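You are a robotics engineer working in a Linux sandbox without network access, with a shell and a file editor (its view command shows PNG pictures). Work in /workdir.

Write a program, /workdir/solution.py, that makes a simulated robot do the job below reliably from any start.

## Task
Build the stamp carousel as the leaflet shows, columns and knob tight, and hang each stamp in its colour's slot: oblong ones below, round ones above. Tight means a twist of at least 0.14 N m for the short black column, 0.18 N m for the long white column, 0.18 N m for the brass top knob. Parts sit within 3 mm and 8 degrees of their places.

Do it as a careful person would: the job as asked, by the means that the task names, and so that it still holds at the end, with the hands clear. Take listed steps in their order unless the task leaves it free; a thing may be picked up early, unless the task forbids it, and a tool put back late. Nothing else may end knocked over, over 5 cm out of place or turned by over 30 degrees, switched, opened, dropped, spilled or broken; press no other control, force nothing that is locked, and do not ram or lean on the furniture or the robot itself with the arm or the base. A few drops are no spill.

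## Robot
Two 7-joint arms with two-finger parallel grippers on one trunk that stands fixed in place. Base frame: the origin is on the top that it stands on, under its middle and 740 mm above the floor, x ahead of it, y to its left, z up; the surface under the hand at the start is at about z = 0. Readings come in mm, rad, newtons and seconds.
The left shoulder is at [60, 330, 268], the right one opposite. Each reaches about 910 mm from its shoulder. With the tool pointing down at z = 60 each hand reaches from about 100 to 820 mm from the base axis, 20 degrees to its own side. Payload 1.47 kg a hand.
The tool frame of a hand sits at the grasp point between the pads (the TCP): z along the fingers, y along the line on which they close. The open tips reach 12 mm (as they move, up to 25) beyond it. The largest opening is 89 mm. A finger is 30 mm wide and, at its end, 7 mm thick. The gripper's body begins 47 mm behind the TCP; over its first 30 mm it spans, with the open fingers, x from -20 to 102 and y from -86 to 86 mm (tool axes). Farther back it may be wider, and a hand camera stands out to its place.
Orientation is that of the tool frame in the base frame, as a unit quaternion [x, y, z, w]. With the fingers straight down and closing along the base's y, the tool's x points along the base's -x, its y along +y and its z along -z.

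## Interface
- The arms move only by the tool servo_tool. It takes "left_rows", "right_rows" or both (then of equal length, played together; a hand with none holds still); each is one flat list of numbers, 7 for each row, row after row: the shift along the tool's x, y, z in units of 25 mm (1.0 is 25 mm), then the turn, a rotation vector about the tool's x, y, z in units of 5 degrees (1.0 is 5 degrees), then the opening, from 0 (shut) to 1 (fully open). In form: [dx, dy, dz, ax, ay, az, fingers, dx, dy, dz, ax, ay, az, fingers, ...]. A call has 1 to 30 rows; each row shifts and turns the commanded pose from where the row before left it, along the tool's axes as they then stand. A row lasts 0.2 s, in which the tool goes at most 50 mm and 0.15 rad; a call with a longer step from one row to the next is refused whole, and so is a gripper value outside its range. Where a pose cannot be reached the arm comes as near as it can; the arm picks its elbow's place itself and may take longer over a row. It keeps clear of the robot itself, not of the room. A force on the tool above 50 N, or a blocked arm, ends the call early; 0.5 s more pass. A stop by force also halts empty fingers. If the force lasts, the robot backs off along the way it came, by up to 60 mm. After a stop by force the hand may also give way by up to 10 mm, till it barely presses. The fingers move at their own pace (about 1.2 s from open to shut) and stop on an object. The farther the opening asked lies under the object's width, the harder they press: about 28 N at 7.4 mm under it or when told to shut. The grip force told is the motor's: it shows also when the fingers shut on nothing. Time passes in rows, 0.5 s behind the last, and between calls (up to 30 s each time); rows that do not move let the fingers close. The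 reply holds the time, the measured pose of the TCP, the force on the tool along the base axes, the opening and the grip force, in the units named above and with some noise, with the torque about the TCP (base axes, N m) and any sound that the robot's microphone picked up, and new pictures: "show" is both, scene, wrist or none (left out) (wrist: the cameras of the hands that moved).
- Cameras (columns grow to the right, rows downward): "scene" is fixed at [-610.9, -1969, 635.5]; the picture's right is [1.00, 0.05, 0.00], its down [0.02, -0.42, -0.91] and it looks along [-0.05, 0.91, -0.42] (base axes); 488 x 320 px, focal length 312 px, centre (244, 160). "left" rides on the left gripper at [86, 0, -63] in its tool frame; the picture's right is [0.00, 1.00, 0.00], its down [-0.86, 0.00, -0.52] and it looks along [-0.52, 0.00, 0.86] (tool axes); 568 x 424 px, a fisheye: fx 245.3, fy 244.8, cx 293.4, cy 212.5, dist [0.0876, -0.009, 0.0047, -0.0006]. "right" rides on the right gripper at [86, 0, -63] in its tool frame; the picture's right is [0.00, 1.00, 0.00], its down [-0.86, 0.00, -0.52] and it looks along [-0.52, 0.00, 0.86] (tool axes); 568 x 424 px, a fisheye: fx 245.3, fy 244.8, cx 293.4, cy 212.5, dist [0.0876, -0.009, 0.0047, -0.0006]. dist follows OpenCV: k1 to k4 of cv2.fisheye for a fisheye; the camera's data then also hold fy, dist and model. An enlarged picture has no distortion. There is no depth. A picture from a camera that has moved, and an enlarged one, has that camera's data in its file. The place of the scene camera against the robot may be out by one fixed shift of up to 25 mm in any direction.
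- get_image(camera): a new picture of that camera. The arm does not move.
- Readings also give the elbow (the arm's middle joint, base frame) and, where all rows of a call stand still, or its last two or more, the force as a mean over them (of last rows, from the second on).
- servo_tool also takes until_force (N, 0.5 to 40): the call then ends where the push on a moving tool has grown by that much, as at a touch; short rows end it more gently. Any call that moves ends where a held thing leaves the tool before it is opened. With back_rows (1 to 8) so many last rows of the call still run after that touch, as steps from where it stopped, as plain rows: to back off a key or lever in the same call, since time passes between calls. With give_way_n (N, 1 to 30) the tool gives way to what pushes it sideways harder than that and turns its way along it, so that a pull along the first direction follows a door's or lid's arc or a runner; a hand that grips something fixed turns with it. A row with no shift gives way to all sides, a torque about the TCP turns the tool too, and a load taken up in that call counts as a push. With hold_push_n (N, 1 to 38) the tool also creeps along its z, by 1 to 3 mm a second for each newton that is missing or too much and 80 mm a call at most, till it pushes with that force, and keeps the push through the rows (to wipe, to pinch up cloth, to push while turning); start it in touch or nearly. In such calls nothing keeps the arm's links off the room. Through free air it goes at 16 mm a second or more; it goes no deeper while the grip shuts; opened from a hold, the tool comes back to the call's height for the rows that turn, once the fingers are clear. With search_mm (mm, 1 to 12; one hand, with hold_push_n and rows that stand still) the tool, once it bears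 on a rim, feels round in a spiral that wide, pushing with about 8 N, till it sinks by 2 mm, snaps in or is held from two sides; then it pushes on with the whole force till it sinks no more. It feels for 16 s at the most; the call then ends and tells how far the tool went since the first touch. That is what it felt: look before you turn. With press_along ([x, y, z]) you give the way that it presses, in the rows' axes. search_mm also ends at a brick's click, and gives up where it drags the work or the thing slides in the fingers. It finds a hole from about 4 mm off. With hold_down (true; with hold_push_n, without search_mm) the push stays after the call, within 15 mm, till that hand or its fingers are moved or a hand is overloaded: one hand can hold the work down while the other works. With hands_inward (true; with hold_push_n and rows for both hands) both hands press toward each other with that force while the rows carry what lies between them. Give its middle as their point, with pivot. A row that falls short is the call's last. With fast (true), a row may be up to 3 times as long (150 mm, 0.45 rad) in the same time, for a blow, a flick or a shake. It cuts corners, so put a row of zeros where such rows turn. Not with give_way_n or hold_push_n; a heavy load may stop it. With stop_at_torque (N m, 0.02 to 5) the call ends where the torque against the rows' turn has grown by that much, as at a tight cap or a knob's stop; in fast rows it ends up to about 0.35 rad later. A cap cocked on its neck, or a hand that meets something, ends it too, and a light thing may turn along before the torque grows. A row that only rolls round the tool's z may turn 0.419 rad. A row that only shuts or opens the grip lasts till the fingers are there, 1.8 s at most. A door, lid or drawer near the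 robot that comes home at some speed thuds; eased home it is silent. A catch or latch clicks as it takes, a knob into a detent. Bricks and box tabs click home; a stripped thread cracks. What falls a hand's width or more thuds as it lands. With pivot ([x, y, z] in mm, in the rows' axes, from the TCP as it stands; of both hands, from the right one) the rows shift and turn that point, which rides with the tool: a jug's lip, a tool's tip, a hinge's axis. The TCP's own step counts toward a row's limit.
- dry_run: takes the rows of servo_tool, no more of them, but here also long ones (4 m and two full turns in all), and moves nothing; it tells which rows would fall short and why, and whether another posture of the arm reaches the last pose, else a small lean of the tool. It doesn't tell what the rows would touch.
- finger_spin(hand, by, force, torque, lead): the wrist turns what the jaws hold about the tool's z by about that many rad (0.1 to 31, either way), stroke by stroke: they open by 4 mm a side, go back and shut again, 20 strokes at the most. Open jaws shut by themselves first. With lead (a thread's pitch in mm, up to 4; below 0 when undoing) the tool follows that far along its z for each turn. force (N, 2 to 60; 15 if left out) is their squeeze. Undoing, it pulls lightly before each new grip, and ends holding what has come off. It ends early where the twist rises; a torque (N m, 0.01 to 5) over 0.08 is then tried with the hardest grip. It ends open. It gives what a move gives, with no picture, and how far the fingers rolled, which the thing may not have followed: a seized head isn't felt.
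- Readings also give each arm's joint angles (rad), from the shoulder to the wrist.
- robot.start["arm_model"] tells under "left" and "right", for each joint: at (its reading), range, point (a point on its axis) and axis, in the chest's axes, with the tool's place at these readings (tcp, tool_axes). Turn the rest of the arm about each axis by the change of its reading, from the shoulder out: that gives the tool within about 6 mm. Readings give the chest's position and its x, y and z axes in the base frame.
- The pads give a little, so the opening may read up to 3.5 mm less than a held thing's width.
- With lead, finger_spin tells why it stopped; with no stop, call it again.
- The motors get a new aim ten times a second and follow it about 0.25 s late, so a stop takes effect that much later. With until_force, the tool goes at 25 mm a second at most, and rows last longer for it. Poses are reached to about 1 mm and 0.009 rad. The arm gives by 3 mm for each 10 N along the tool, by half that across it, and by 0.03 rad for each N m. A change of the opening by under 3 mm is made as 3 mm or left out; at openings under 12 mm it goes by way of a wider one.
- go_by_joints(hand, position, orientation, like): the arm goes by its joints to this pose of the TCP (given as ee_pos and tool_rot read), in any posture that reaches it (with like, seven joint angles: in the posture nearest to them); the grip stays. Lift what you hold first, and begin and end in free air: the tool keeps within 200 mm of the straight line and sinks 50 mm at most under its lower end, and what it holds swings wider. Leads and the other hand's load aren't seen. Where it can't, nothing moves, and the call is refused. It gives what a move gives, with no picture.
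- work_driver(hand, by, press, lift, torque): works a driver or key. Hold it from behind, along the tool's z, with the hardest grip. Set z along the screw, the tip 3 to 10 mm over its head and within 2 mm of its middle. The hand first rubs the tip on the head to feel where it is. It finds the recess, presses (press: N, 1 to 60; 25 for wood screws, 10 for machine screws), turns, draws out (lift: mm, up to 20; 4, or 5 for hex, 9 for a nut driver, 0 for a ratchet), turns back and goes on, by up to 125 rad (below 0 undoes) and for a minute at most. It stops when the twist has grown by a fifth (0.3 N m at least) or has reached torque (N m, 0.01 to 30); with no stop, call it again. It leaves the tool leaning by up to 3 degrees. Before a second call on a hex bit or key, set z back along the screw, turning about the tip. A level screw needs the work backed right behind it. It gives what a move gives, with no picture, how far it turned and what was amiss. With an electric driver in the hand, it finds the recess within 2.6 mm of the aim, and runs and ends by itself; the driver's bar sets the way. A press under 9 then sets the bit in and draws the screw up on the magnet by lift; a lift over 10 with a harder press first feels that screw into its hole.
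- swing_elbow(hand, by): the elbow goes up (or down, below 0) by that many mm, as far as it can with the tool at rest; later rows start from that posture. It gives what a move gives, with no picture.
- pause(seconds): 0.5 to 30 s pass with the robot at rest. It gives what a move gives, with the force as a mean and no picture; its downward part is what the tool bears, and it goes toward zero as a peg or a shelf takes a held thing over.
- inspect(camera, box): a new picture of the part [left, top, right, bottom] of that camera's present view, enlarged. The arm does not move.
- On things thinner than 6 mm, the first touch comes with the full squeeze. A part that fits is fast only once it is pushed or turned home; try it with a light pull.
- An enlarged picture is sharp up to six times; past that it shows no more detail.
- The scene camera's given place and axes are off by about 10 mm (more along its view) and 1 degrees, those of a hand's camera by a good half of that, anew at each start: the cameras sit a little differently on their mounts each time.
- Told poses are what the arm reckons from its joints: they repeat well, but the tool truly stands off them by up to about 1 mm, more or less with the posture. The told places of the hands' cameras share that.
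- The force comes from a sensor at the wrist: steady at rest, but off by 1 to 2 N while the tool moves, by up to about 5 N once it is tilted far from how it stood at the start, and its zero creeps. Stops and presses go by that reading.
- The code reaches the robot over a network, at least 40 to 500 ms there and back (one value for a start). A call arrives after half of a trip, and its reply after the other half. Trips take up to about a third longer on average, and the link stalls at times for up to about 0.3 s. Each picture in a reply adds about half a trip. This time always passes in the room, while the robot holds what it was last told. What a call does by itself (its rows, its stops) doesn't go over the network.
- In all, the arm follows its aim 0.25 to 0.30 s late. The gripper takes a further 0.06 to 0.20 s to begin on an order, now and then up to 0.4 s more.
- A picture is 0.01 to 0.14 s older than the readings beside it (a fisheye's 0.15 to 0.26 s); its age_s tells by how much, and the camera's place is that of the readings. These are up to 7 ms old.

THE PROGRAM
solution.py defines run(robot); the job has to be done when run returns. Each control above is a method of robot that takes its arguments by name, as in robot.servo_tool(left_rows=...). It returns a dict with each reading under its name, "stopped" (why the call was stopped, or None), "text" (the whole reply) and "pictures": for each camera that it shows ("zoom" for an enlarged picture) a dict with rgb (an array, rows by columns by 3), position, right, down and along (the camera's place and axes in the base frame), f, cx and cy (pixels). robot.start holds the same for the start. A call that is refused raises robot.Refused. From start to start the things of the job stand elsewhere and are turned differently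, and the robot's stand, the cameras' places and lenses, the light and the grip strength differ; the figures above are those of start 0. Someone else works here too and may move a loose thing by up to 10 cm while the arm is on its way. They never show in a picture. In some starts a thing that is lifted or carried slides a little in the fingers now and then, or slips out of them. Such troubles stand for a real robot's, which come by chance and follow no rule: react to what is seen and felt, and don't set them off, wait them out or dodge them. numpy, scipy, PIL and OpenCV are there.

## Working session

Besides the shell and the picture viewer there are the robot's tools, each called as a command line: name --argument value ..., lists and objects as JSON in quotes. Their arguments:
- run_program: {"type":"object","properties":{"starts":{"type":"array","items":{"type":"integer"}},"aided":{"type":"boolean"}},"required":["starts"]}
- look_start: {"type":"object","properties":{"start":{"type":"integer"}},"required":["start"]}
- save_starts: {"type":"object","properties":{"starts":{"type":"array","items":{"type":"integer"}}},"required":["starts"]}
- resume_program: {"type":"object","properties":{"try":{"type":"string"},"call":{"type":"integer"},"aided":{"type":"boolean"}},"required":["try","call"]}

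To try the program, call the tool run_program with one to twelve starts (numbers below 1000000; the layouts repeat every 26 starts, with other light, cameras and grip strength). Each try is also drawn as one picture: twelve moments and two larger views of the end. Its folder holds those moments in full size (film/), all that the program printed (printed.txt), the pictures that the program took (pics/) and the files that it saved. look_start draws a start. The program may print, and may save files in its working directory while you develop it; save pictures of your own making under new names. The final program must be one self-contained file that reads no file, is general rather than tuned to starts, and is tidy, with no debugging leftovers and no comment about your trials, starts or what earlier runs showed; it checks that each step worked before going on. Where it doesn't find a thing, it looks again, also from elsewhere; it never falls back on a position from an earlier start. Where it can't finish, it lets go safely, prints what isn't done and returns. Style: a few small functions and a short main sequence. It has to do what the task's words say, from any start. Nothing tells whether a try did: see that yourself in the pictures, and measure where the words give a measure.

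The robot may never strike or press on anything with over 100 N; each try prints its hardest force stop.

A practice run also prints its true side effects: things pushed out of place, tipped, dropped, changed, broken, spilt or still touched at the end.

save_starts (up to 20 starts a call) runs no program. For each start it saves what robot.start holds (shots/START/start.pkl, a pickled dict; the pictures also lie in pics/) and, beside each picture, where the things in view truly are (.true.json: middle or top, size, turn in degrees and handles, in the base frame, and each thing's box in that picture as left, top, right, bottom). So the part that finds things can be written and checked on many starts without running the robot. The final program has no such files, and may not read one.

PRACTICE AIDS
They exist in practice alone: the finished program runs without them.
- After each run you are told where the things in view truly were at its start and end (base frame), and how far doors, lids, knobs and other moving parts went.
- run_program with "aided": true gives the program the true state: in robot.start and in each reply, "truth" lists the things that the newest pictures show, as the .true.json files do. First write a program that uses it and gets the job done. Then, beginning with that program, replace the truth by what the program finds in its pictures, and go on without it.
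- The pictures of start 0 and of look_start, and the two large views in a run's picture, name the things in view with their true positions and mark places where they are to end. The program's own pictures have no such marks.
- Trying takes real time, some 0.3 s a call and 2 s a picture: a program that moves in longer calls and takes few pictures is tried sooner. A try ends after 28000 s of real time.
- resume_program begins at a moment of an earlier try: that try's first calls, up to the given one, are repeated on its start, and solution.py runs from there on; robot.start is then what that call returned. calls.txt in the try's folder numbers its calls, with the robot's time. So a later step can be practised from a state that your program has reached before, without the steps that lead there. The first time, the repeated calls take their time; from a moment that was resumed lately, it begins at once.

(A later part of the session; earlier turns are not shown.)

```bash
cd /workdir && cat t69.py | head -20; python3 t76.py 048_start87 049_start93 050_start95 050_start97 050_start98 050_start99 2>&1 | cut -c1-120 | awk '{print}' | paste - - | cut -c1-230
```

```text
# hung stamps: fit against truth
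from lib import *
import sys
def truths(r):
    n=0; out={}
    for name,args,rep in r.rec[1:]:
        if isinstance(rep,str): continue
        n+=1; t=rep.get('truth'); t=t['things'] if isinstance(t,dict) else t or []
        if rep['pictures']: out[n]={q['name'].replace('slotted ',''):q for q in t}
    return out
if __name__=='__main__':
  rows=[]
  for d in sorted(glob.glob('runs/04[0-2]*')):
    run=d[5:]; T=truths(Rec(run))
    for n,caller,t,a,b,q,vf,c in fits(run):
        if caller in('find_on_carousel','<listcomp>','check_target') and t.hangs and b.p[2]>30 and T:
            m=max(k for k in T if k<=n); tr=T[m].get(t.name); D=next((T[k][t.support.name] for k in sorted(T,key=lambda k:abs(k-m)) if t.support.name in T[k]),None)
            tr=tr or next((T[k][t.name] for k in sorted(T) if k>m and t.name in T[k]),None)
            if not D or not tr or tr['tilt']>45: continue
            v=vf(); shown=v.shows(b@t.kind.parts[0].probes,c.screens(t)).mean()
048_start87 17 red round stamp 4 views truth ([336.0, -42.0, 12.0], 93, 154)	048_start87 38 blue round stamp 4 views truth ([297.0, -119.0, 12.0], 93, 231)
048_start87 79 red round stamp 4 views truth ([279.0, -61.0, 12.0], 93, 176)	048_start87 164 white round stamp 4 views truth ([403.0, -5.0, 12.0], 93, 143)
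048_start87 205 white round stamp 17 views truth ([421.0, 119.0, 12.0], 93, 103)	048_start87 277 green round stamp 4 views truth ([443.0, -113.0, 33.0], 0, 256)
048_start87 305 green round stamp 17 views truth ([394.0, 156.0, 123.0], 0, 88)	048_start87 382 yellow round stamp 4 views truth ([334.0, 273.0, 12.0], 93, 163)
048_start87 427 yellow round stamp 4 views truth ([379.0, -137.0, 12.0], 93, 255)	048_start87 467 yellow round stamp 4 views truth ([318.0, 223.0, 33.0], 0, 112)
048_start87 533 blue round stamp 4 views truth ([105.0, 101.0, 12.0], 93, 214)	048_start87 574 blue round stamp 4 views truth ([115.0, 103.0, 12.0], 93, 204)
048_start87 639 black round stamp 17 views truth ([245.0, 70.0, 123.0], 0, 84)	048_start87 784 black round stamp 18 views truth ([248.0, 71.0, 123.0], 0, 81)
049_start93 18 brass knob 4 views truth None	049_start93 80 red round stamp 4 views truth ([322.0, -145.0, 12.0], 93, 157)
049_start93 146 red round stamp 4 views truth ([274.0, -107.0, 12.0], 93, 127)	049_start93 231 white round stamp 4 views truth ([467.0, -24.0, 12.0], 93, 154)
049_start93 290 white round stamp 20 views truth ([513.0, 95.0, 12.0], 93, 213)	049_start93 415 white round stamp 4 views truth ([283.0, -296.0, 12.0], 93, 310)
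049_start93 468 white round stamp 4 views truth ([279.0, -226.0, 12.0], 93, 241)	049_start93 535 green round stamp 4 views truth ([472.0, 6.0, 12.0], 93, 155)
049_start93 578 green round stamp 4 views truth ([485.0, -189.0, 12.0], 93, 262)	049_start93 666 yellow round stamp 4 views truth ([431.0, 81.0, 12.0], 93, 133)
049_start93 707 yellow round stamp 4 views truth ([331.0, 181.0, 12.0], 93, 170)	049_start93 825 blue round stamp 4 views truth ([202.0, 85.0, 12.0], 93, 136)
049_start93 871 blue round stamp 4 views truth ([161.0, 61.0, 12.0], 93, 163)	049_start93 963 black round stamp 4 views truth ([162.0, -28.0, 12.0], 93, 160)
049_start93 1023 black round stamp 18 views truth ([241.0, -29.0, 123.0], 0, 86)	050_start95 85 short black column 4 views truth None
050_start95 219 long white column 4 views truth None	050_start97 88 short black column 8 views truth ([304.0, 95.0, 58.0], 4, 35)
050_start97 129 short black column 4 views truth ([399.0, -40.0, 13.0], 90, 131)	050_start97 186 short black column 4 views truth ([318.0, 62.0, 72.0], 0, 2)
050_start97 301 long white column 4 views truth None	050_start98 95 short black column 4 views truth ([325.0, 170.0, 28.0], 102, 59)
050_start98 117 short black column 4 views truth ([325.0, 170.0, 28.0], 102, 59)	050_start98 138 short black column 4 views truth ([325.0, 170.0, 28.0], 102, 59)
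050_start98 159 short black column 4 views truth ([325.0, 170.0, 28.0], 102, 59)	050_start98 180 short black column 4 views truth ([325.0, 170.0, 28.0], 102, 59)
050_start98 201 short black column 4 views truth ([325.0, 170.0, 28.0], 102, 59)	050_start98 222 short black column 4 views truth ([325.0, 170.0, 28.0], 102, 59)
050_start98 243 short black column 4 views truth ([325.0, 170.0, 28.0], 102, 59)	050_start99 118 short black column 4 views truth None
050_start99 202 short black column 4 views truth None	050_start99 221 short black column 16 views truth None
050_start99 288 short black column 8 views truth None	050_start99 358 short black column 4 views truth None
```

```bash
cd /workdir; wc -l src/*; cat src/00_head* src/10_geometry* src/15_things*
```

```text
   12 src/00_head.py
  144 src/10_geometry.py
  152 src/15_things.py
   98 src/20_arm.py
  255 src/25_vision.py
  251 src/30_hand.py
   91 src/40_cell.py
  408 src/50_find.py
  258 src/60_plan.py
  249 src/70_steps.py
   77 src/80_main.py
 1995 total
from contextlib import suppress
from functools import lru_cache
from itertools import islice, product

import cv2
import numpy as np
from scipy.optimize import least_squares
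from scipy.sparse.csgraph import dijkstra
from scipy.spatial.distance import cdist
from scipy.spatial.transform import Rotation


# ---------------------------------------------------------------- geometry

X, Y, Z = np.eye(3)
RANDOM = np.random.default_rng(0)


class Trouble(Exception):
    """A step did not work out and has to be planned anew."""


class NoWay(Trouble):
    """An arm cannot get to a posture."""


def turn(axis, angle):
    x, y, z = axis
    k = np.array([[0, -z, y], [z, 0, -x], [-y, x, 0]])
    return np.eye(3) + np.sin(angle) * k + (1 - np.cos(angle)) * k @ k


def rotvec(matrix):
    return Rotation.from_matrix(matrix).as_rotvec()


def from_rotvec(vector):
    return Rotation.from_rotvec(vector).as_matrix()


def unit(v):
    return v / (np.linalg.norm(v, axis=-1, keepdims=True) + 1e-12)


def heading(angle):
    return np.array([np.cos(angle), np.sin(angle), 0.0])


def circle(count):
    return np.array([heading(2 * np.pi * k / count) for k in range(count)])


def bearing(v):
    return np.arctan2(v[1], v[0])


def wrap(angle, period=2 * np.pi):
    return (angle + period / 2) % period - period / 2


def frame(z, x):
    """Axes with the given z, and an x as near as can be to the given one."""
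    y = unit(np.cross(z, x))
    return np.stack([np.cross(y, unit(z)), y, unit(z)], 1)


def down(yaw):
    """Tool axes with the fingers straight down and the camera toward yaw."""
    return frame(-Z, heading(yaw))


class Pose:
    def __init__(self, p=(0, 0, 0), R=np.eye(3)):
        self.p, self.R = np.array(p, float), R

    def __matmul__(self, other):
        if isinstance(other, Pose):
            return Pose(self.p + self.R @ other.p, self.R @ other.R)
        return np.asarray(other) @ self.R.T + self.p

    def __add__(self, shift):
        return Pose(self.p + shift, self.R)

    def __sub__(self, shift):
        return Pose(self.p - shift, self.R)

    def inverse(self):
        return Pose(-self.R.T @ self.p, self.R.T)

    def nudged(self, shift, spin=(0, 0, 0)):
        """Shifted along and turned about its own axes."""
        return self @ Pose(shift, from_rotvec(spin))

    @property
    def yaw(self):
        return bearing(self.R[:, 0])

    @property
    def axis(self):
        return self.R[:, 2]


def upright(position, yaw=0.0):
    return Pose(position, turn(Z, yaw))


def apart(a, b):
    """The distance between two points as seen from above."""
    return np.hypot(*(a - b)[:2])


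def alike(a, b):
    return np.linalg.norm(a.p - b.p) < 30 and np.linalg.norm(rotvec(a.R.T @ b.R)) < 0.6


class Solids:
    """Boxes and cylinders, each given as (pose, half sizes); a cylinder has two: radius and half length."""

    def __init__(self, items):
        self.p = np.array([pose.p for pose, _ in items])[:, None]
        self.R = np.array([pose.R for pose, _ in items])
        self.half = np.array([[h[0], h[-2] if len(h) == 3 else 1e6, h[-1]] for _, h in items])[:, None]
        self.round = np.array([len(h) == 2 for _, h in items])[:, None]

    def gap(self, balls):
        """The distance of each ball (x, y, z, radius) from the nearest solid."""
        local = np.abs((balls[:, :3] - self.p) @ self.R)
        local[..., 0] = np.where(self.round, np.hypot(local[..., 0], local[..., 1]), local[..., 0])
        out = local - self.half
        distance = np.linalg.norm(np.maximum(out, 0), axis=2) + np.minimum(out.max(2), 0)
        return distance.min(0) - balls[:, 3]

    def hide(self, points, eye):
        """For each solid and point, whether the solid stands between the point and the eye."""
        start, way = (eye - self.p) @ self.R, (points - eye) @ self.R + 1e-9
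        middle, spread = -start / way, self.half / np.abs(way)
        first, last = (middle - spread).max(2), (middle + spread).min(2)
        square = (way[..., :2] ** 2).sum(2)
        middle = -(start[..., :2] * way[..., :2]).sum(2) / square
        spread = middle ** 2 + (self.half[..., 0] ** 2 - (start[..., :2] ** 2).sum(2)) / square
        spread = np.where(self.round, np.sqrt(np.maximum(spread, 0)), np.inf)
        return np.minimum(np.minimum(last, middle + spread), 0.997) > np.maximum(np.maximum(first, middle - spread), 0)


def ball_gap(a, b):
    return (cdist(a[:, :3], b[:, :3]) - a[:, 3:] - b[:, 3]).min()


def ball_row(a, b, radius, count):
    return np.c_[np.linspace(a, b, count), np.full(count, radius)]


def placed(pose, balls):
    return np.c_[pose @ balls[:, :3], balls[:, 3]]


# ---------------------------------------------------------------- the things of the job

LOWER_COLOURS = 'red', 'orange', 'yellow', 'green', 'teal', 'blue', 'purple', 'black'
UPPER_COLOURS = 'red', 'white', 'green', 'yellow', 'blue', 'black'
LYING = frame(X, Z)


class Part:
    """A convex piece of a thing, in the thing's frame."""

    def __init__(self, colour, corners, is_round=True):
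        self.colour, self.corners = colour, corners
        low, high = corners.min(0), corners.max(0)
        self.middle, half = (low + high) / 2, (high - low) / 2
        self.half = half[::2] if is_round else half
        spread = corners[np.linspace(0, len(corners) - 1, 19).astype(int)] - self.middle
        self.probes = self.middle + np.vstack([0.75 * spread, 0.35 * spread[::4]])


def turned(colour, *profile, at=0):
    """A part of round section, from its (radius, height) pairs."""
    ring = circle(48 if profile[0][0] > 40 else 24)
    return Part(colour, at + np.vstack([radius * ring + height * Z for radius, height in profile]))


class Kind:
    """A thing's shape, standing on its origin with z up, and how it is gripped."""

    def __init__(self, parts, main, tips, width, marks=(), notches=(), labels=(), sides=(), rests=(Pose(),), turns=1):
        self.parts, self.main = parts, parts[main]
        self.marks, self.notches, self.labels = list(marks), list(notches), list(labels)
        self.faint = self.main.colour == 'white' and main > 0  # then it is told by the colour of its foot
        self.cues = [self.main, *self.marks[:1], *parts[:self.faint]]
        self.telling = {0, main, -1} | {k for k, part in enumerate(parts) if part.colour == 'steel'}
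        self.tips, self.width = tips, width  # from above: the fingertips' height and what they close on
        self.sides = sides  # the heights at which it can be taken from the side
        self.rests, self.turns = rests, turns  # how it may lie on the table, the usual way first
        self.height = max(part.corners[:, 2].max() for part in parts)
        self.radius = max(np.hypot(*part.corners[:, :2].T).max() for part in parts)
        self.is_plate = self.radius > 50
        self.balls = np.vstack([covering(part) for part in parts])

    def lowest(self, pose):
        return min((pose @ part.corners)[:, 2].min() for part in self.parts)

    def rests_as_usual(self, pose):
        return abs(pose.axis[2] - self.rests[0].axis[2]) < 0.3


def covering(part):
    """Balls that fill out a part, for keeping it clear of things while it is carried."""
    half = part.half
    if len(half) == 3:
        return np.array([[x, y, part.middle[2], half[2]] for x in (-4, 4) for y in np.linspace(-14, 14, 4)])
    if half[0] > 40:
        return np.array([[*(r * heading(a) + part.middle), 4] for r in (half[0] - 4, 0.6 * half[0])
                         for a in np.linspace(0, 2 * np.pi, 32, endpoint=False)])
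    radius = min(half)
    if half[0] > 1.2 * radius:
        return np.array([[*((half[0] - radius) * heading(a) + part.middle), radius] for a in np.arange(6) * np.pi / 3])
    end = (half[1] - radius) * Z
    return ball_row(part.middle - end, part.middle + end, radius, int(end[2] / radius * 1.5) + 2)


def column_kind(colour, length):
    parts = [turned(colour, (12.7, 0), (12.7, length)), turned('steel', (3.6, length), (3.6, length + 24))]
    rims = [turned(colour, (12.6, -0.2), (12.6, -0.1)), turned('black', (4, -0.2), (4, -0.1))]
    return Kind(parts, 0, length - 24, 26, notches=rims, sides=[14, 21, 6, 0, *range(30, length, 8)],
                rests=[Pose(12.6 * Z, LYING), Pose()])


def disc_kind(radius, colours):
    slots = {colour: 2 * np.pi * k / len(colours) for k, colour in enumerate(colours)}
    dots = [turned(colour, (7.2, 3.1), (7.2, 3.2), at=(radius - 37) * heading(a)) for colour, a in slots.items()]
    notch = np.array([(radius - x, y, 3.1) for x in (3, 22) for y in (-6.2, 6.2)])
    kind = Kind([turned('grey', (radius, 0), (radius, 3)), turned('grey', (15.8, 3), (15.8, 15))], 0, 5.5, 31,
                marks=dots, notches=[Part('not grey', notch @ turn(Z, a).T) for a in slots.values()], turns=48)
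    kind.slots, kind.hook = slots, radius - 18  # where a stamp hangs
    return kind


def cuboid(colour, *spans):
    return Part(colour, np.array(list(product(*spans)), float), is_round=False)


def stamp_kind(colour, oblong):
    """The label of an oblong stamp faces its x."""
    labels = [cuboid('paper', (9.6, 9.9), (-21, 21), (2, 15.4))] if oblong else []
    if oblong:
        block = cuboid('wood or paper', (-9.5, 9.5), (-20.7, 20.7), (2.3, 15.8))
        lying = [Pose(10 * Z, LYING), Pose(23.5 * Z, turn(Y, 0.23) @ frame(X, Y))]
    else:
        block, lying = turned('wood', (13.5, 0), (13.5, 15)), [Pose(13.5 * Z, turn(Y, 0.05) @ LYING)]
    head = turned(colour, (5, 40), (8.5, 42), (10.3, 45), (11, 50), (11, 56), (10, 60), (7.5, 63.3), (3.5, 65))
    return Kind([block, turned(colour, (4.3, 15), (4.3, 40)), head], 2, 44, 22, labels=labels, sides=(10, 4, 16),
                rests=[Pose(), *lying], turns=24 if oblong else 1)


BASE = Kind([turned('black', (75, 0), (75, 9)), turned('black', (16, 12), (16, 24)),
             turned('steel', (4, 24), (4, 33))], 0, 14.5, 32)
KNOB = Kind([turned('yellow', (12, 0), (12, 10)), turned('yellow', (12, 10), (15.6, 11.3), (15.6, 25), (11.2, 29.8))], 1, 11, 32,
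            sides=(-6,), rests=[Pose(), Pose(16 * Z, LYING)])


class Thing:
    def __init__(self, name, kind, support=None, seat=Pose(), twist=0.0, keyed=False):
        self.name, self.kind = name, kind
        self.support, self.seat = support, seat  # what it belongs on, and its pose in that thing's frame
        self.twist, self.keyed = twist, keyed  # the twist that it must hold, and whether it must face a given way
        self.hangs = seat.p[2] < 0
        self.pose, self.last_seen = None, None  # the pose is None while it is lost or held
        self.seated, self.tight = support is None, not twist
        self.sought = False  # whether it has been looked for in vain
        self.not_at = []  # spots at which a close look did not show it
        self.label = 0.0  # how sure it is that an oblong stamp's label is where its pose says

    @property
    def place(self):
        return self.support.pose @ self.seat

    @property
    def mounted(self):
        """Whether it is at its place on the carousel, well seated or not."""
        return (bool(self.support and self.support.pose) and np.linalg.norm(self.pose.p - self.place.p) < 25
                and self.pose.axis[2] > 0.9)

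    def faces_right(self, pose):
        return not self.keyed or abs(wrap(pose.yaw - self.place.yaw)) < np.radians(5.5)

    def rests_on(self, other):
        return self is other or bool(self.support and self.support.rests_on(other))

    def solids(self, pose=None, parts=None):
        return [((pose or self.pose) @ Pose(part.middle), part.half) for part in parts or self.kind.parts]


def stamps_for(disc, oblong):
    return [Thing(f'{colour} {"oblong" if oblong else "round"} stamp', stamp_kind(colour, oblong), disc,
                  upright(disc.kind.hook * heading(angle) - 40 * Z, angle), keyed=oblong)
            for colour, angle in disc.kind.slots.items()]


def job_list(base):
    """The things to be fitted, in the leaflet's order."""
    short = Thing('short black column', column_kind('black', 62), base, Pose(24 * Z), twist=0.14)
    large = Thing('large disc', disc_kind(91.5, LOWER_COLOURS), base, upright(86 * Z, np.radians(-89.5)), keyed=True)
    long = Thing('long white column', column_kind('white', 74), large, Pose(16 * Z), twist=0.18)
    small = Thing('small disc', disc_kind(66.5, UPPER_COLOURS), large, upright(90 * Z, np.radians(5.5)), keyed=True)
    knob = Thing('brass knob', KNOB, small, Pose(16 * Z), twist=0.18)
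    return [short, large, long, *stamps_for(large, True), small, knob, *stamps_for(small, False)]
```

```bash
cd /workdir; cat src/20_arm* src/25_vision*
```

```text
# ---------------------------------------------------------------- the arms

FULL_OPENING = 88.8
JOINT_MARGIN = 0.04


def fingertip(opening):
    """How far the fingertips reach beyond the TCP."""
    return np.sqrt(55 ** 2 - (opening / 2 - 9.5) ** 2) - 30


@lru_cache(None)
def hand_balls(opening):
    """Balls that cover the gripper and its camera, in the tool frame."""
    tip, half, balls = fingertip(opening), opening / 2, []
    for side in (1, -1):
        balls += [(x, side * (half + 3.5), tip - 4, 4) for x in (-11, -4, 4, 11)]
        balls += [(x, side * (half + 6.5), tip - z, 7) for x in (-8, 0, 8) for z in (15, 26, 37)]
        balls += [(0, side * (half + 7), tip - 48, 14), (0, side * (half + 25), tip - 60, 13),
                  (0, side * (41 + 0.38 * opening), -40 - 0.26 * opening, 13),
                  (0, side * 29, -64, 25), (0, side * 17, -102, 37), (0, side * 15, -140, 41),
                  (-46, side * 6, -90, 15), (-46, side * 6, -106, 15), (86, side * 4, -72, 22)]
    return np.array(balls + [(0, 0, -64, 25), (55, 0, -105, 20), (84, 0, -88, 20)], float)


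class Kinematics:
    def __init__(self, model, chest):
        self.at, self.limits = np.array(model['at']), np.array(model['range'])
        self.points, self.axes = np.array(model['point']) + chest, unit(np.array(model['axis']))
        self.tool = Pose(np.array(model['tcp']) + chest, np.array(model['tool_axes']).T)
        self.shoulder = self.points[0]

    def chain(self, q):
        """The tool's pose, and a point on and the direction of each joint's axis."""
        R, shift, points, axes = np.eye(3), np.zeros(3), [], []
        for point, axis, angle in zip(self.points, self.axes, q - self.at):
            points.append(R @ point + shift)
            axes.append(R @ axis)
            R = R @ turn(axis, angle)
            shift = points[-1] - R @ point
        return Pose(shift, R) @ self.tool, np.array(points), np.array(axes)

    def allows(self, q):
        return q is not None and (np.abs(q - self.limits.mean(1)) < np.ptp(self.limits, axis=1) / 2 - JOINT_MARGIN).all()

    def slack(self, q):
        """How far the elbow is from being folded shut; close to that it swings out by itself in straight moves."""
        return self.limits[3, 1] - q[3]

    def ahead(self, q):
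        """How far the wrist is ahead of the first axis; over or behind it, the robot may choose another posture."""
        return (self.chain(q)[1][4] - self.shoulder) @ heading(self.axes[0, 2] * q[0])

    def solve(self, pose, seed):
        """Joint angles near the seed, with its third joint kept and without regard to stops, that reach the pose."""
        q, free = np.array(seed, float), [0, 1, 3, 4, 5, 6]
        for _ in range(25):
            tool, points, axes = self.chain(q)
            error = np.r_[(pose.p - tool.p) / 300, rotvec(pose.R @ tool.R.T)]
            if np.abs(error).max() < 1e-3:
                return wrap(q - self.limits.mean(1)) + self.limits.mean(1)
            jacobian = np.c_[np.cross(axes, tool.p - points) / 300, axes].T[:, free]
            step = np.linalg.solve(jacobian.T @ jacobian + 1e-4 * np.eye(6), jacobian.T @ error)
            q[free] += step * min(1, 0.7 / np.abs(step).max())
        return None

    def postures(self, pose):
        """Postures that reach the pose, the one with the elbow straight above first."""
        wrist = pose @ [0, 0, -240] - self.shoulder
        reach, sense = np.hypot(*wrist[:2]), self.axes[0, 2]
        for swivel in (0, 0.5, -0.5, 1.0, -1.0) if 125 < reach and np.linalg.norm(wrist) < 740 else ():
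            q = np.array([sense * bearing(wrist) - swivel, (reach - 480) / 380, swivel, 2.2, 0, 0.9, 0])
            q[6] = -sense * bearing(self.chain(q)[0].R.T @ pose.R[:, 0])
            q = self.solve(pose, q)
            if self.allows(q):
                yield q

    def folded(self, facing, roll=0, lean=0.9):
        """The posture with the hand drawn in and up toward that bearing, fingers down."""
        return np.array([self.axes[0, 2] * facing, -lean, 0, 2.3, 0, 0.84 + lean, roll])

    def body(self, q):
        """The tool's pose, balls round the arm's near part and balls round its far part."""
        tool, points, axes = self.chain(q)
        shoulder, elbow, wrist = points[1], points[3], points[4]
        along = axes[4] * np.sign(axes[4] @ (wrist - elbow))
        foot, bend, out = shoulder * [1, 1, 0], wrist - 228 * along, -self.axes[0, 2] * axes  # the arms are mirror images
        near = [ball_row(foot + 30 * Z, foot + 78 * Z, 67, 2), ball_row(foot + 125 * Z, shoulder, 55, 4),
                ball_row(shoulder - 88 * out[1], shoulder + 25 * out[1], 47, 3),
                ball_row(0.67 * shoulder + 0.33 * points[2] - 55 * out[1], points[2], 56, 4)]
        far = [ball_row(elbow - 5 * out[3], elbow + 85 * out[3], 56, 3),
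               ball_row(elbow + 84 * out[3], bend + 82 * out[3], 46, 3)[1:],
               ball_row(bend + 12 * out[3], bend + 100 * along, 52, 3),
               ball_row(wrist - 75 * along + 45 * out[5], wrist + 55 * out[5], 45, 2),
               ball_row(wrist, tool @ [0, 0, -250], 46, 2), ball_row(tool @ [0, 0, -212], tool @ [0, 0, -175], 46, 2)]
        return tool, np.vstack(near), np.vstack(far)


# ---------------------------------------------------------------- seeing

HUES = {  # logs of red over green and of blue over both, against the table's colour; pale and full shades
    'table': [(0, 0), (-0.04, 0.15), (0.02, -0.1)], 'wood': [(0.13, -0.22), (0.22, -0.42)],
    'red': [(0.5, -0.25), (0.95, -0.55)], 'orange': [(0.46, -0.72), (0.58, -1.2)],
    'yellow': [(0.12, -0.75), (0.18, -1.25)], 'green': [(-0.4, -0.06), (-0.75, -0.15)],
    'teal': [(-0.5, 0.35), (-1.05, 0.67)], 'blue': [(-0.17, 0.6), (-0.42, 1.0)],
    'purple': [(0.22, 0.35), (0.43, 0.62)]}
BITS = {name: 1 << k for k, name in enumerate([*HUES, 'black', 'grey', 'white', 'steel', 'not grey'])}
BITS['paper'], BITS['wood or paper'] = BITS['table'] | BITS['white'], BITS['wood'] | BITS['white']
BITS['wood in any light'] = BITS['wood'] | BITS['yellow'] | BITS['orange']


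def hues(rgb):
    red, green, blue = np.moveaxis(np.log(rgb + 0.06), -1, 0)
    return red - green, blue - (red + green) / 2, np.maximum(np.maximum(red, green), blue) - 0.06


def name_colours(rgb):
    """For each pixel, the bits of the colours that it may have; the picture is given in units of the table's colour."""
    warm, cool, light = hues(cv2.GaussianBlur(rgb, (0, 0), 0.7))
    codes = np.array([BITS[name] for name, shades in HUES.items() for _ in shades], np.uint16)
    bits = codes[np.argmin([(warm - a) ** 2 + (cool - b) ** 2 for shades in HUES.values() for a, b in shades], 0)]
    cool = cool - 0.08 * light
    bare = ((np.abs(warm) < 0.05) & (np.abs(cool) < 0.035) & (light > -0.8)).astype(np.float32)
    light = light - cv2.blur(light * bare, (91, 91)) / (cv2.blur(bare, (91, 91)) + 0.05)
    plain = bits == BITS['table']
    bits[plain] = 0
    for name, rule in dict(table=(cool < 0.05) & (light > -0.9), black=(light - 1.5 * cool < -0.66) & (light < -0.35),
                           grey=(cool > 0.075) & (light > -0.7), steel=(cool > 0.04) | (light < -0.5),
                           white=(light + 7 * cool > 0.36) & (light > -0.35)).items():
        bits[plain & rule] |= BITS[name]
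    bits[bits & BITS['grey'] == 0] |= BITS['not grey']
    return bits


class View:
    """A picture of a hand's camera."""

    def __init__(self, hand, picture):
        self.hand, self.picture = hand, picture
        self.told_axes = np.array([picture['right'], picture['down'], picture['along']], float)
        self.focal, self.centre = np.array([[picture['f'], picture['fy']], [picture['cx'], picture['cy']]])
        self.rgb, self.robot = picture['rgb'], Solids(hand.screens())
        pixels = np.mgrid[4:self.rgb.shape[1]:8, 4:self.rgb.shape[0]:8].reshape(2, -1).T
        pixels = pixels[self.shows_table(pixels, hand.cell.screens())]
        if len(pixels) > 60:
            samples = self.rgb[pixels[:, 1], pixels[:, 0]].astype(float)
            samples = samples[samples.max(1) > 0.6 * np.percentile(samples.max(1), 80)]
            warm, cool, _ = hues(samples / 120)
            typical = np.argsort(cool)[len(cool) // 6:len(cool) // 3]
            alike = np.hypot(warm - np.median(warm[typical]), cool - np.median(cool[typical]))
            hand.table_colour = np.median(samples[alike <= max(0.05, alike.min())], 0).astype(np.float32)
        self.table_colour = hand.table_colour
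        self.bits = name_colours(self.rgb / self.table_colour)

    @property
    def eye(self):
        return self.picture['position'] - self.hand.bias + self.hand.mount[:3] @ self.told_axes

    @property
    def axes(self):
        return cv2.Rodrigues(self.hand.mount[3:])[0] @ self.told_axes

    def bend(self, angle):
        (a, b, c, d), square = self.picture['dist'], angle ** 2
        return 1 + square * (a + square * (b + square * (c + square * d)))

    def project(self, points):
        local = (points - self.eye) @ self.axes.T
        off = np.hypot(local[..., :1], local[..., 1:2]) + 1e-9
        angle = np.minimum(np.arctan2(off, local[..., 2:]), 1.7)
        return local[..., :2] * (angle * self.bend(angle) / off) * self.focal + self.centre

    def on_plane(self, pixels, height):
        flat = (pixels - self.centre) / self.focal
        angle = off = np.hypot(flat[:, :1], flat[:, 1:]) + 1e-9
        for _ in range(8):
            angle = off / self.bend(angle)
        rays = np.c_[flat / off * np.sin(angle), np.cos(angle)] @ self.axes
        return self.eye + rays * (height - self.eye[2]) / np.minimum(rays[:, 2:], -1e-3)

    def framed(self, pixels):
        """Whether pixels lie within the picture and the lens's circle."""
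        height, width = self.rgb.shape[:2]
        u, v = pixels[..., 0], pixels[..., 1]
        return ((u > 3) & (u < width - 4) & (v > 3) & (v < height - 4)
                & (np.hypot(u - self.centre[0], v - self.centre[1]) < 0.48 * width))

    def shows(self, points, screens):
        seen = self.framed(self.project(points))
        for solids in (self.robot, screens):
            if seen.any():
                seen[seen] = ~solids.hide(points[seen], self.eye).any(0)
        return seen

    def shows_table(self, pixels, screens):
        points = self.on_plane(pixels, 0.5)
        clear = self.hand.cell.on_table(points)
        clear[clear] = self.shows(points[clear], screens)
        return clear

    def index(self, pixels):
        u, v = np.moveaxis(np.rint(pixels).astype(int), -1, 0)
        return v.clip(0, self.rgb.shape[0] - 1), u.clip(0, self.rgb.shape[1] - 1)

    def has(self, pixels, colour):
        return self.bits[self.index(pixels)] & BITS[colour] > 0

    def outline(self, corners):
        """Points on the outline of a convex body, their pixels and the outward normals there."""
        middle, eye = corners.mean(0), self.eye
        local = (corners - eye) @ frame(middle - eye, self.axes[1] + 0.01)
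        flat = local[:, :2] / np.maximum(local[:, 2:], 1)
        hull = cv2.convexHull(np.float32(1000 * flat), returnPoints=False)[:, 0]
        hull = np.r_[hull, hull[0]]
        run = np.r_[0, np.cumsum(np.linalg.norm(np.diff(self.project(corners[hull]), axis=0), axis=1))]
        count = int(np.clip(run[-1] / 4, 12, 90))
        at = (np.arange(count) + np.array([[0.5], [0.4], [0.6]])) / count * run[-1]
        points = np.stack([np.interp(at, run, corners[hull, k]) for k in range(3)], 2)
        pixels, before, after = self.project(points)
        normals = unit((after - before)[:, ::-1] * [1, -1])
        normals *= np.sign(((pixels - self.project(middle)) * normals).sum(1, keepdims=True))
        return points[0], pixels, normals

    def edges(self, pixels, normals, colour, reach):
        """How far along each normal the edge of that colour lies, and how well it looks the part."""
        steps = np.arange(-2 * reach - 4, 2 * reach + 5) / 2
        lines = np.float32(pixels[:, None] + steps[:, None] * normals[:, None])
        shades = cv2.remap(self.rgb, lines[..., 0], lines[..., 1], cv2.INTER_CUBIC).astype(float)
        slope = np.linalg.norm(shades[:, 4:] - shades[:, :-4], axis=2)
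        match = self.has(lines, colour)
        inside, outside = match[:, :-8] | match[:, 1:-7], ~match[:, 8:]
        before, here, after = slope[:, 1:-3], slope[:, 2:-2], slope[:, 3:-1]
        contrast = here / (shades[:, 4:-4].sum(2) / 3 + 25) * (here >= before) * (here >= after)
        merit = np.sqrt(contrast) * (0.35 + inside) * (0.7 + outside) * np.exp(-0.7 * (steps[4:-4] / reach) ** 2)
        best = np.arange(len(pixels)), merit.argmax(1)
        shift = (before - after)[best] / ((before - 2 * here + after)[best] - 1e-6)
        return (steps[4:-4][best[1]] + shift.clip(-2, 2) / 4,
                (contrast[best] > 0.06) * (0.4 + 0.6 * inside[best]) * (0.6 + 0.4 * outside[best]))


class Trace:
    """The edges that a view shows near the outline of a thing in a supposed pose."""

    def __init__(self, view, thing, pose, screens, reach):
        kind, bodies, found = thing.kind, thing.kind.parts + thing.kind.labels, []
        own = Solids(thing.solids(pose, bodies))
        self.view, self.scale = view, view.picture['f'] / np.linalg.norm(pose @ kind.main.middle - view.eye)
        for index, part in enumerate(bodies + kind.marks + kind.notches):
            points, pixels, normals = view.outline(pose @ part.corners)
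            seen = view.shows(points, screens) & ~own.hide(points, view.eye)[np.arange(len(bodies)) != index].any(0)
            off, merit = view.edges(pixels, normals, part.colour, int(np.clip(reach * self.scale, 2, 14)))
            found.append(np.c_[pose.inverse() @ points, normals, pixels + off[:, None] * normals, merit,
                               np.full(len(off), -1 if part in kind.marks else index)][seen])
        found = np.vstack(found)
        self.points, self.normals, self.pixels = found[:, :3], found[:, 3:5], found[:, 5:7]
        self.merit, self.part = found[:, 7], found[:, 8]

    def misses(self, pose):
        return ((self.view.project(pose @ self.points) - self.pixels) * self.normals).sum(1)

    def agreement(self, pose):
        return self.merit * np.exp(-(self.misses(pose) / (1.1 + 0.7 * self.scale)) ** 2)


def fit(views, thing, pose, screens, freedom, axes=np.eye(3), reaches=(5, 3, 1.5)):
    """Moves a thing's pose, by about the given freedom along and round the axes, till its outline meets the edges.
    Returns the pose and the share of the outline that is borne out."""
    pivot, state = Pose(pose @ thing.kind.main.middle, axes), np.zeros(6)
    local = pivot.inverse() @ pose
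    hidden = thing.kind.labels and all(view.shows(pose @ thing.kind.parts[0].probes, screens).mean() < 0.3 for view in views)
    if thing.kind.turns == 1 or hidden:  # the turn about its own axis does not show
        freedom = freedom * np.r_[1, 1, 1, np.abs(pose.axis @ axes) < 0.7]

    def moved(x):
        return pivot.nudged((x * freedom)[:3], (x * freedom)[3:]) @ local

    for reach in reaches:
        traces = [Trace(view, thing, moved(state), screens, reach) for view in views]
        weight = np.concatenate([trace.merit for trace in traces])
        if weight.sum() < 6:
            return pose, 0.0
        for _ in range(4):
            trials = [np.concatenate([trace.misses(trial) for trace in traces])
                      for trial in map(moved, state + 1e-3 * np.eye(7, 6, -1))]
            slopes = (np.array(trials[1:]) - trials[0]) / 1e-3
            pull = slopes * weight / (1 + (trials[0] / (0.3 * reach + 0.3)) ** 2)
            state = state - np.linalg.solve(pull @ slopes.T + np.eye(6), pull @ trials[0] + state)
    pose = moved(state)
    agreement = np.concatenate([trace.agreement(pose) for trace in traces])
    part = np.concatenate([trace.part for trace in traces])
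    shares = [agreement[part == k].mean() for k in thing.kind.telling if (part == k).sum() > 4]
    return pose, (agreement.mean() + min(shares, default=0)) / 2 * min(1, len(part) / 25)


def likeness(view, kind, origins, axes):
    """For many poses at once, how much of a thing's inside has the right colour."""
    score, weight = 0, 0
    for part in kind.parts + kind.marks:
        probes = part.probes[::1 if part in kind.parts else 8]
        pixels = view.project(origins[..., None, :] + probes @ np.swapaxes(axes, -1, -2))
        shaded, credit = ('table', 0.7 if kind.faint else 0.4) if part.colour == 'white' else (kind.main.colour, 0.4)
        match = np.maximum(view.has(pixels, part.colour), credit * view.has(pixels, shaded))
        share = 0.3 if min(part.half) < 4.5 and part is not kind.main else 1
        score, weight = score + share * np.where(view.framed(pixels), match, 0.5).mean(-1), weight + share
    return score / weight


def standing_out(view, kind, origins, axes):
    """For many poses at once, how well the sides of a thing's parts stand out from what is behind them."""
    score = 0
    for part, side in product(kind.parts, (1, -1)):
        spine = part.middle + np.outer([-0.7, 0, 0.7], part.half[-1] * Z)
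        spine = origins[..., None, :] + spine @ np.swapaxes(axes, -1, -2)
        across = side * unit(np.cross(axes[..., None, :, 2], spine - view.eye))
        inner, outer = (view.project(spine + (part.half[0] + step) * across) for step in (-3.5, 3.5))
        shades = [view.rgb[view.index(pixels)].astype(np.float32) for pixels in (inner, outer)]
        contrast = np.abs(shades[0] - shades[1]).sum(-1) / (shades[0].sum(-1) + 75)
        score = score + (contrast.clip(0, 0.2) * view.has(inner, part.colour)).mean(-1)
    return score


def headings(kind, rest):
    """The axes of a thing that rests that way, for each way that it may face."""
    return np.array([turn(Z, bearing(way)) @ rest.R for way in circle(kind.turns if rest.axis[2] > 0.9 else 24)])


def guesses(view, kind, cue, rest, screens):
    """The likeliest poses, each with its score, for a thing resting that way where the colour of its cue shows."""
    middle, step = rest @ cue.middle, np.clip(cue.half[0] / 8, 3.5, 7)
    pixels = np.argwhere(view.bits[::2, ::2] & BITS[cue.colour])[:, ::-1] * 2
    spots, first = np.unique(np.rint(view.on_plane(pixels, middle[2])[:, :2] / step) @ [1, 1j], return_index=True)
    spots = np.c_[spots.real * step, spots.imag * step, np.full(len(spots), middle[2])]
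    spots = spots[view.shows_table(pixels[first], screens) & (np.linalg.norm(spots - view.eye, axis=1) < 750)]
    if len(spots) == 0:
        return []
    rings = np.multiply.outer([0.65 * cue.half[0], cue.half[0] + 12], circle(8))
    pixels = view.project(spots[:, None, None] + rings)
    inside, outside = np.where(view.framed(pixels), view.has(pixels, cue.colour), 0.6).mean(2).T
    order = np.argsort(outside - 2 * inside)
    order = order[((inside > 0.55) & (outside < 0.7))[order]][:150]
    spots, spill = spots[order], (outside[order, None] - 0.25).clip(0)
    axes = headings(kind, rest)
    origins = spots[:, None] - axes @ cue.middle
    scores, best = likeness(view, kind, origins, axes) - spill / 2, []
    while len(best) < 3 and scores.max(initial=0) > 0.55:
        spot, way = np.unravel_index(scores.argmax(), scores.shape)
        near = np.linalg.norm(spots - spots[spot], axis=1) < 1.5 * cue.half[0] + 8
        middle = np.average(origins[near, way], 0, np.exp(40 * scores[near, way]))
        best.append((scores[spot, way], Pose(middle, axes[way])))
        scores[near] = 0
    return best
```

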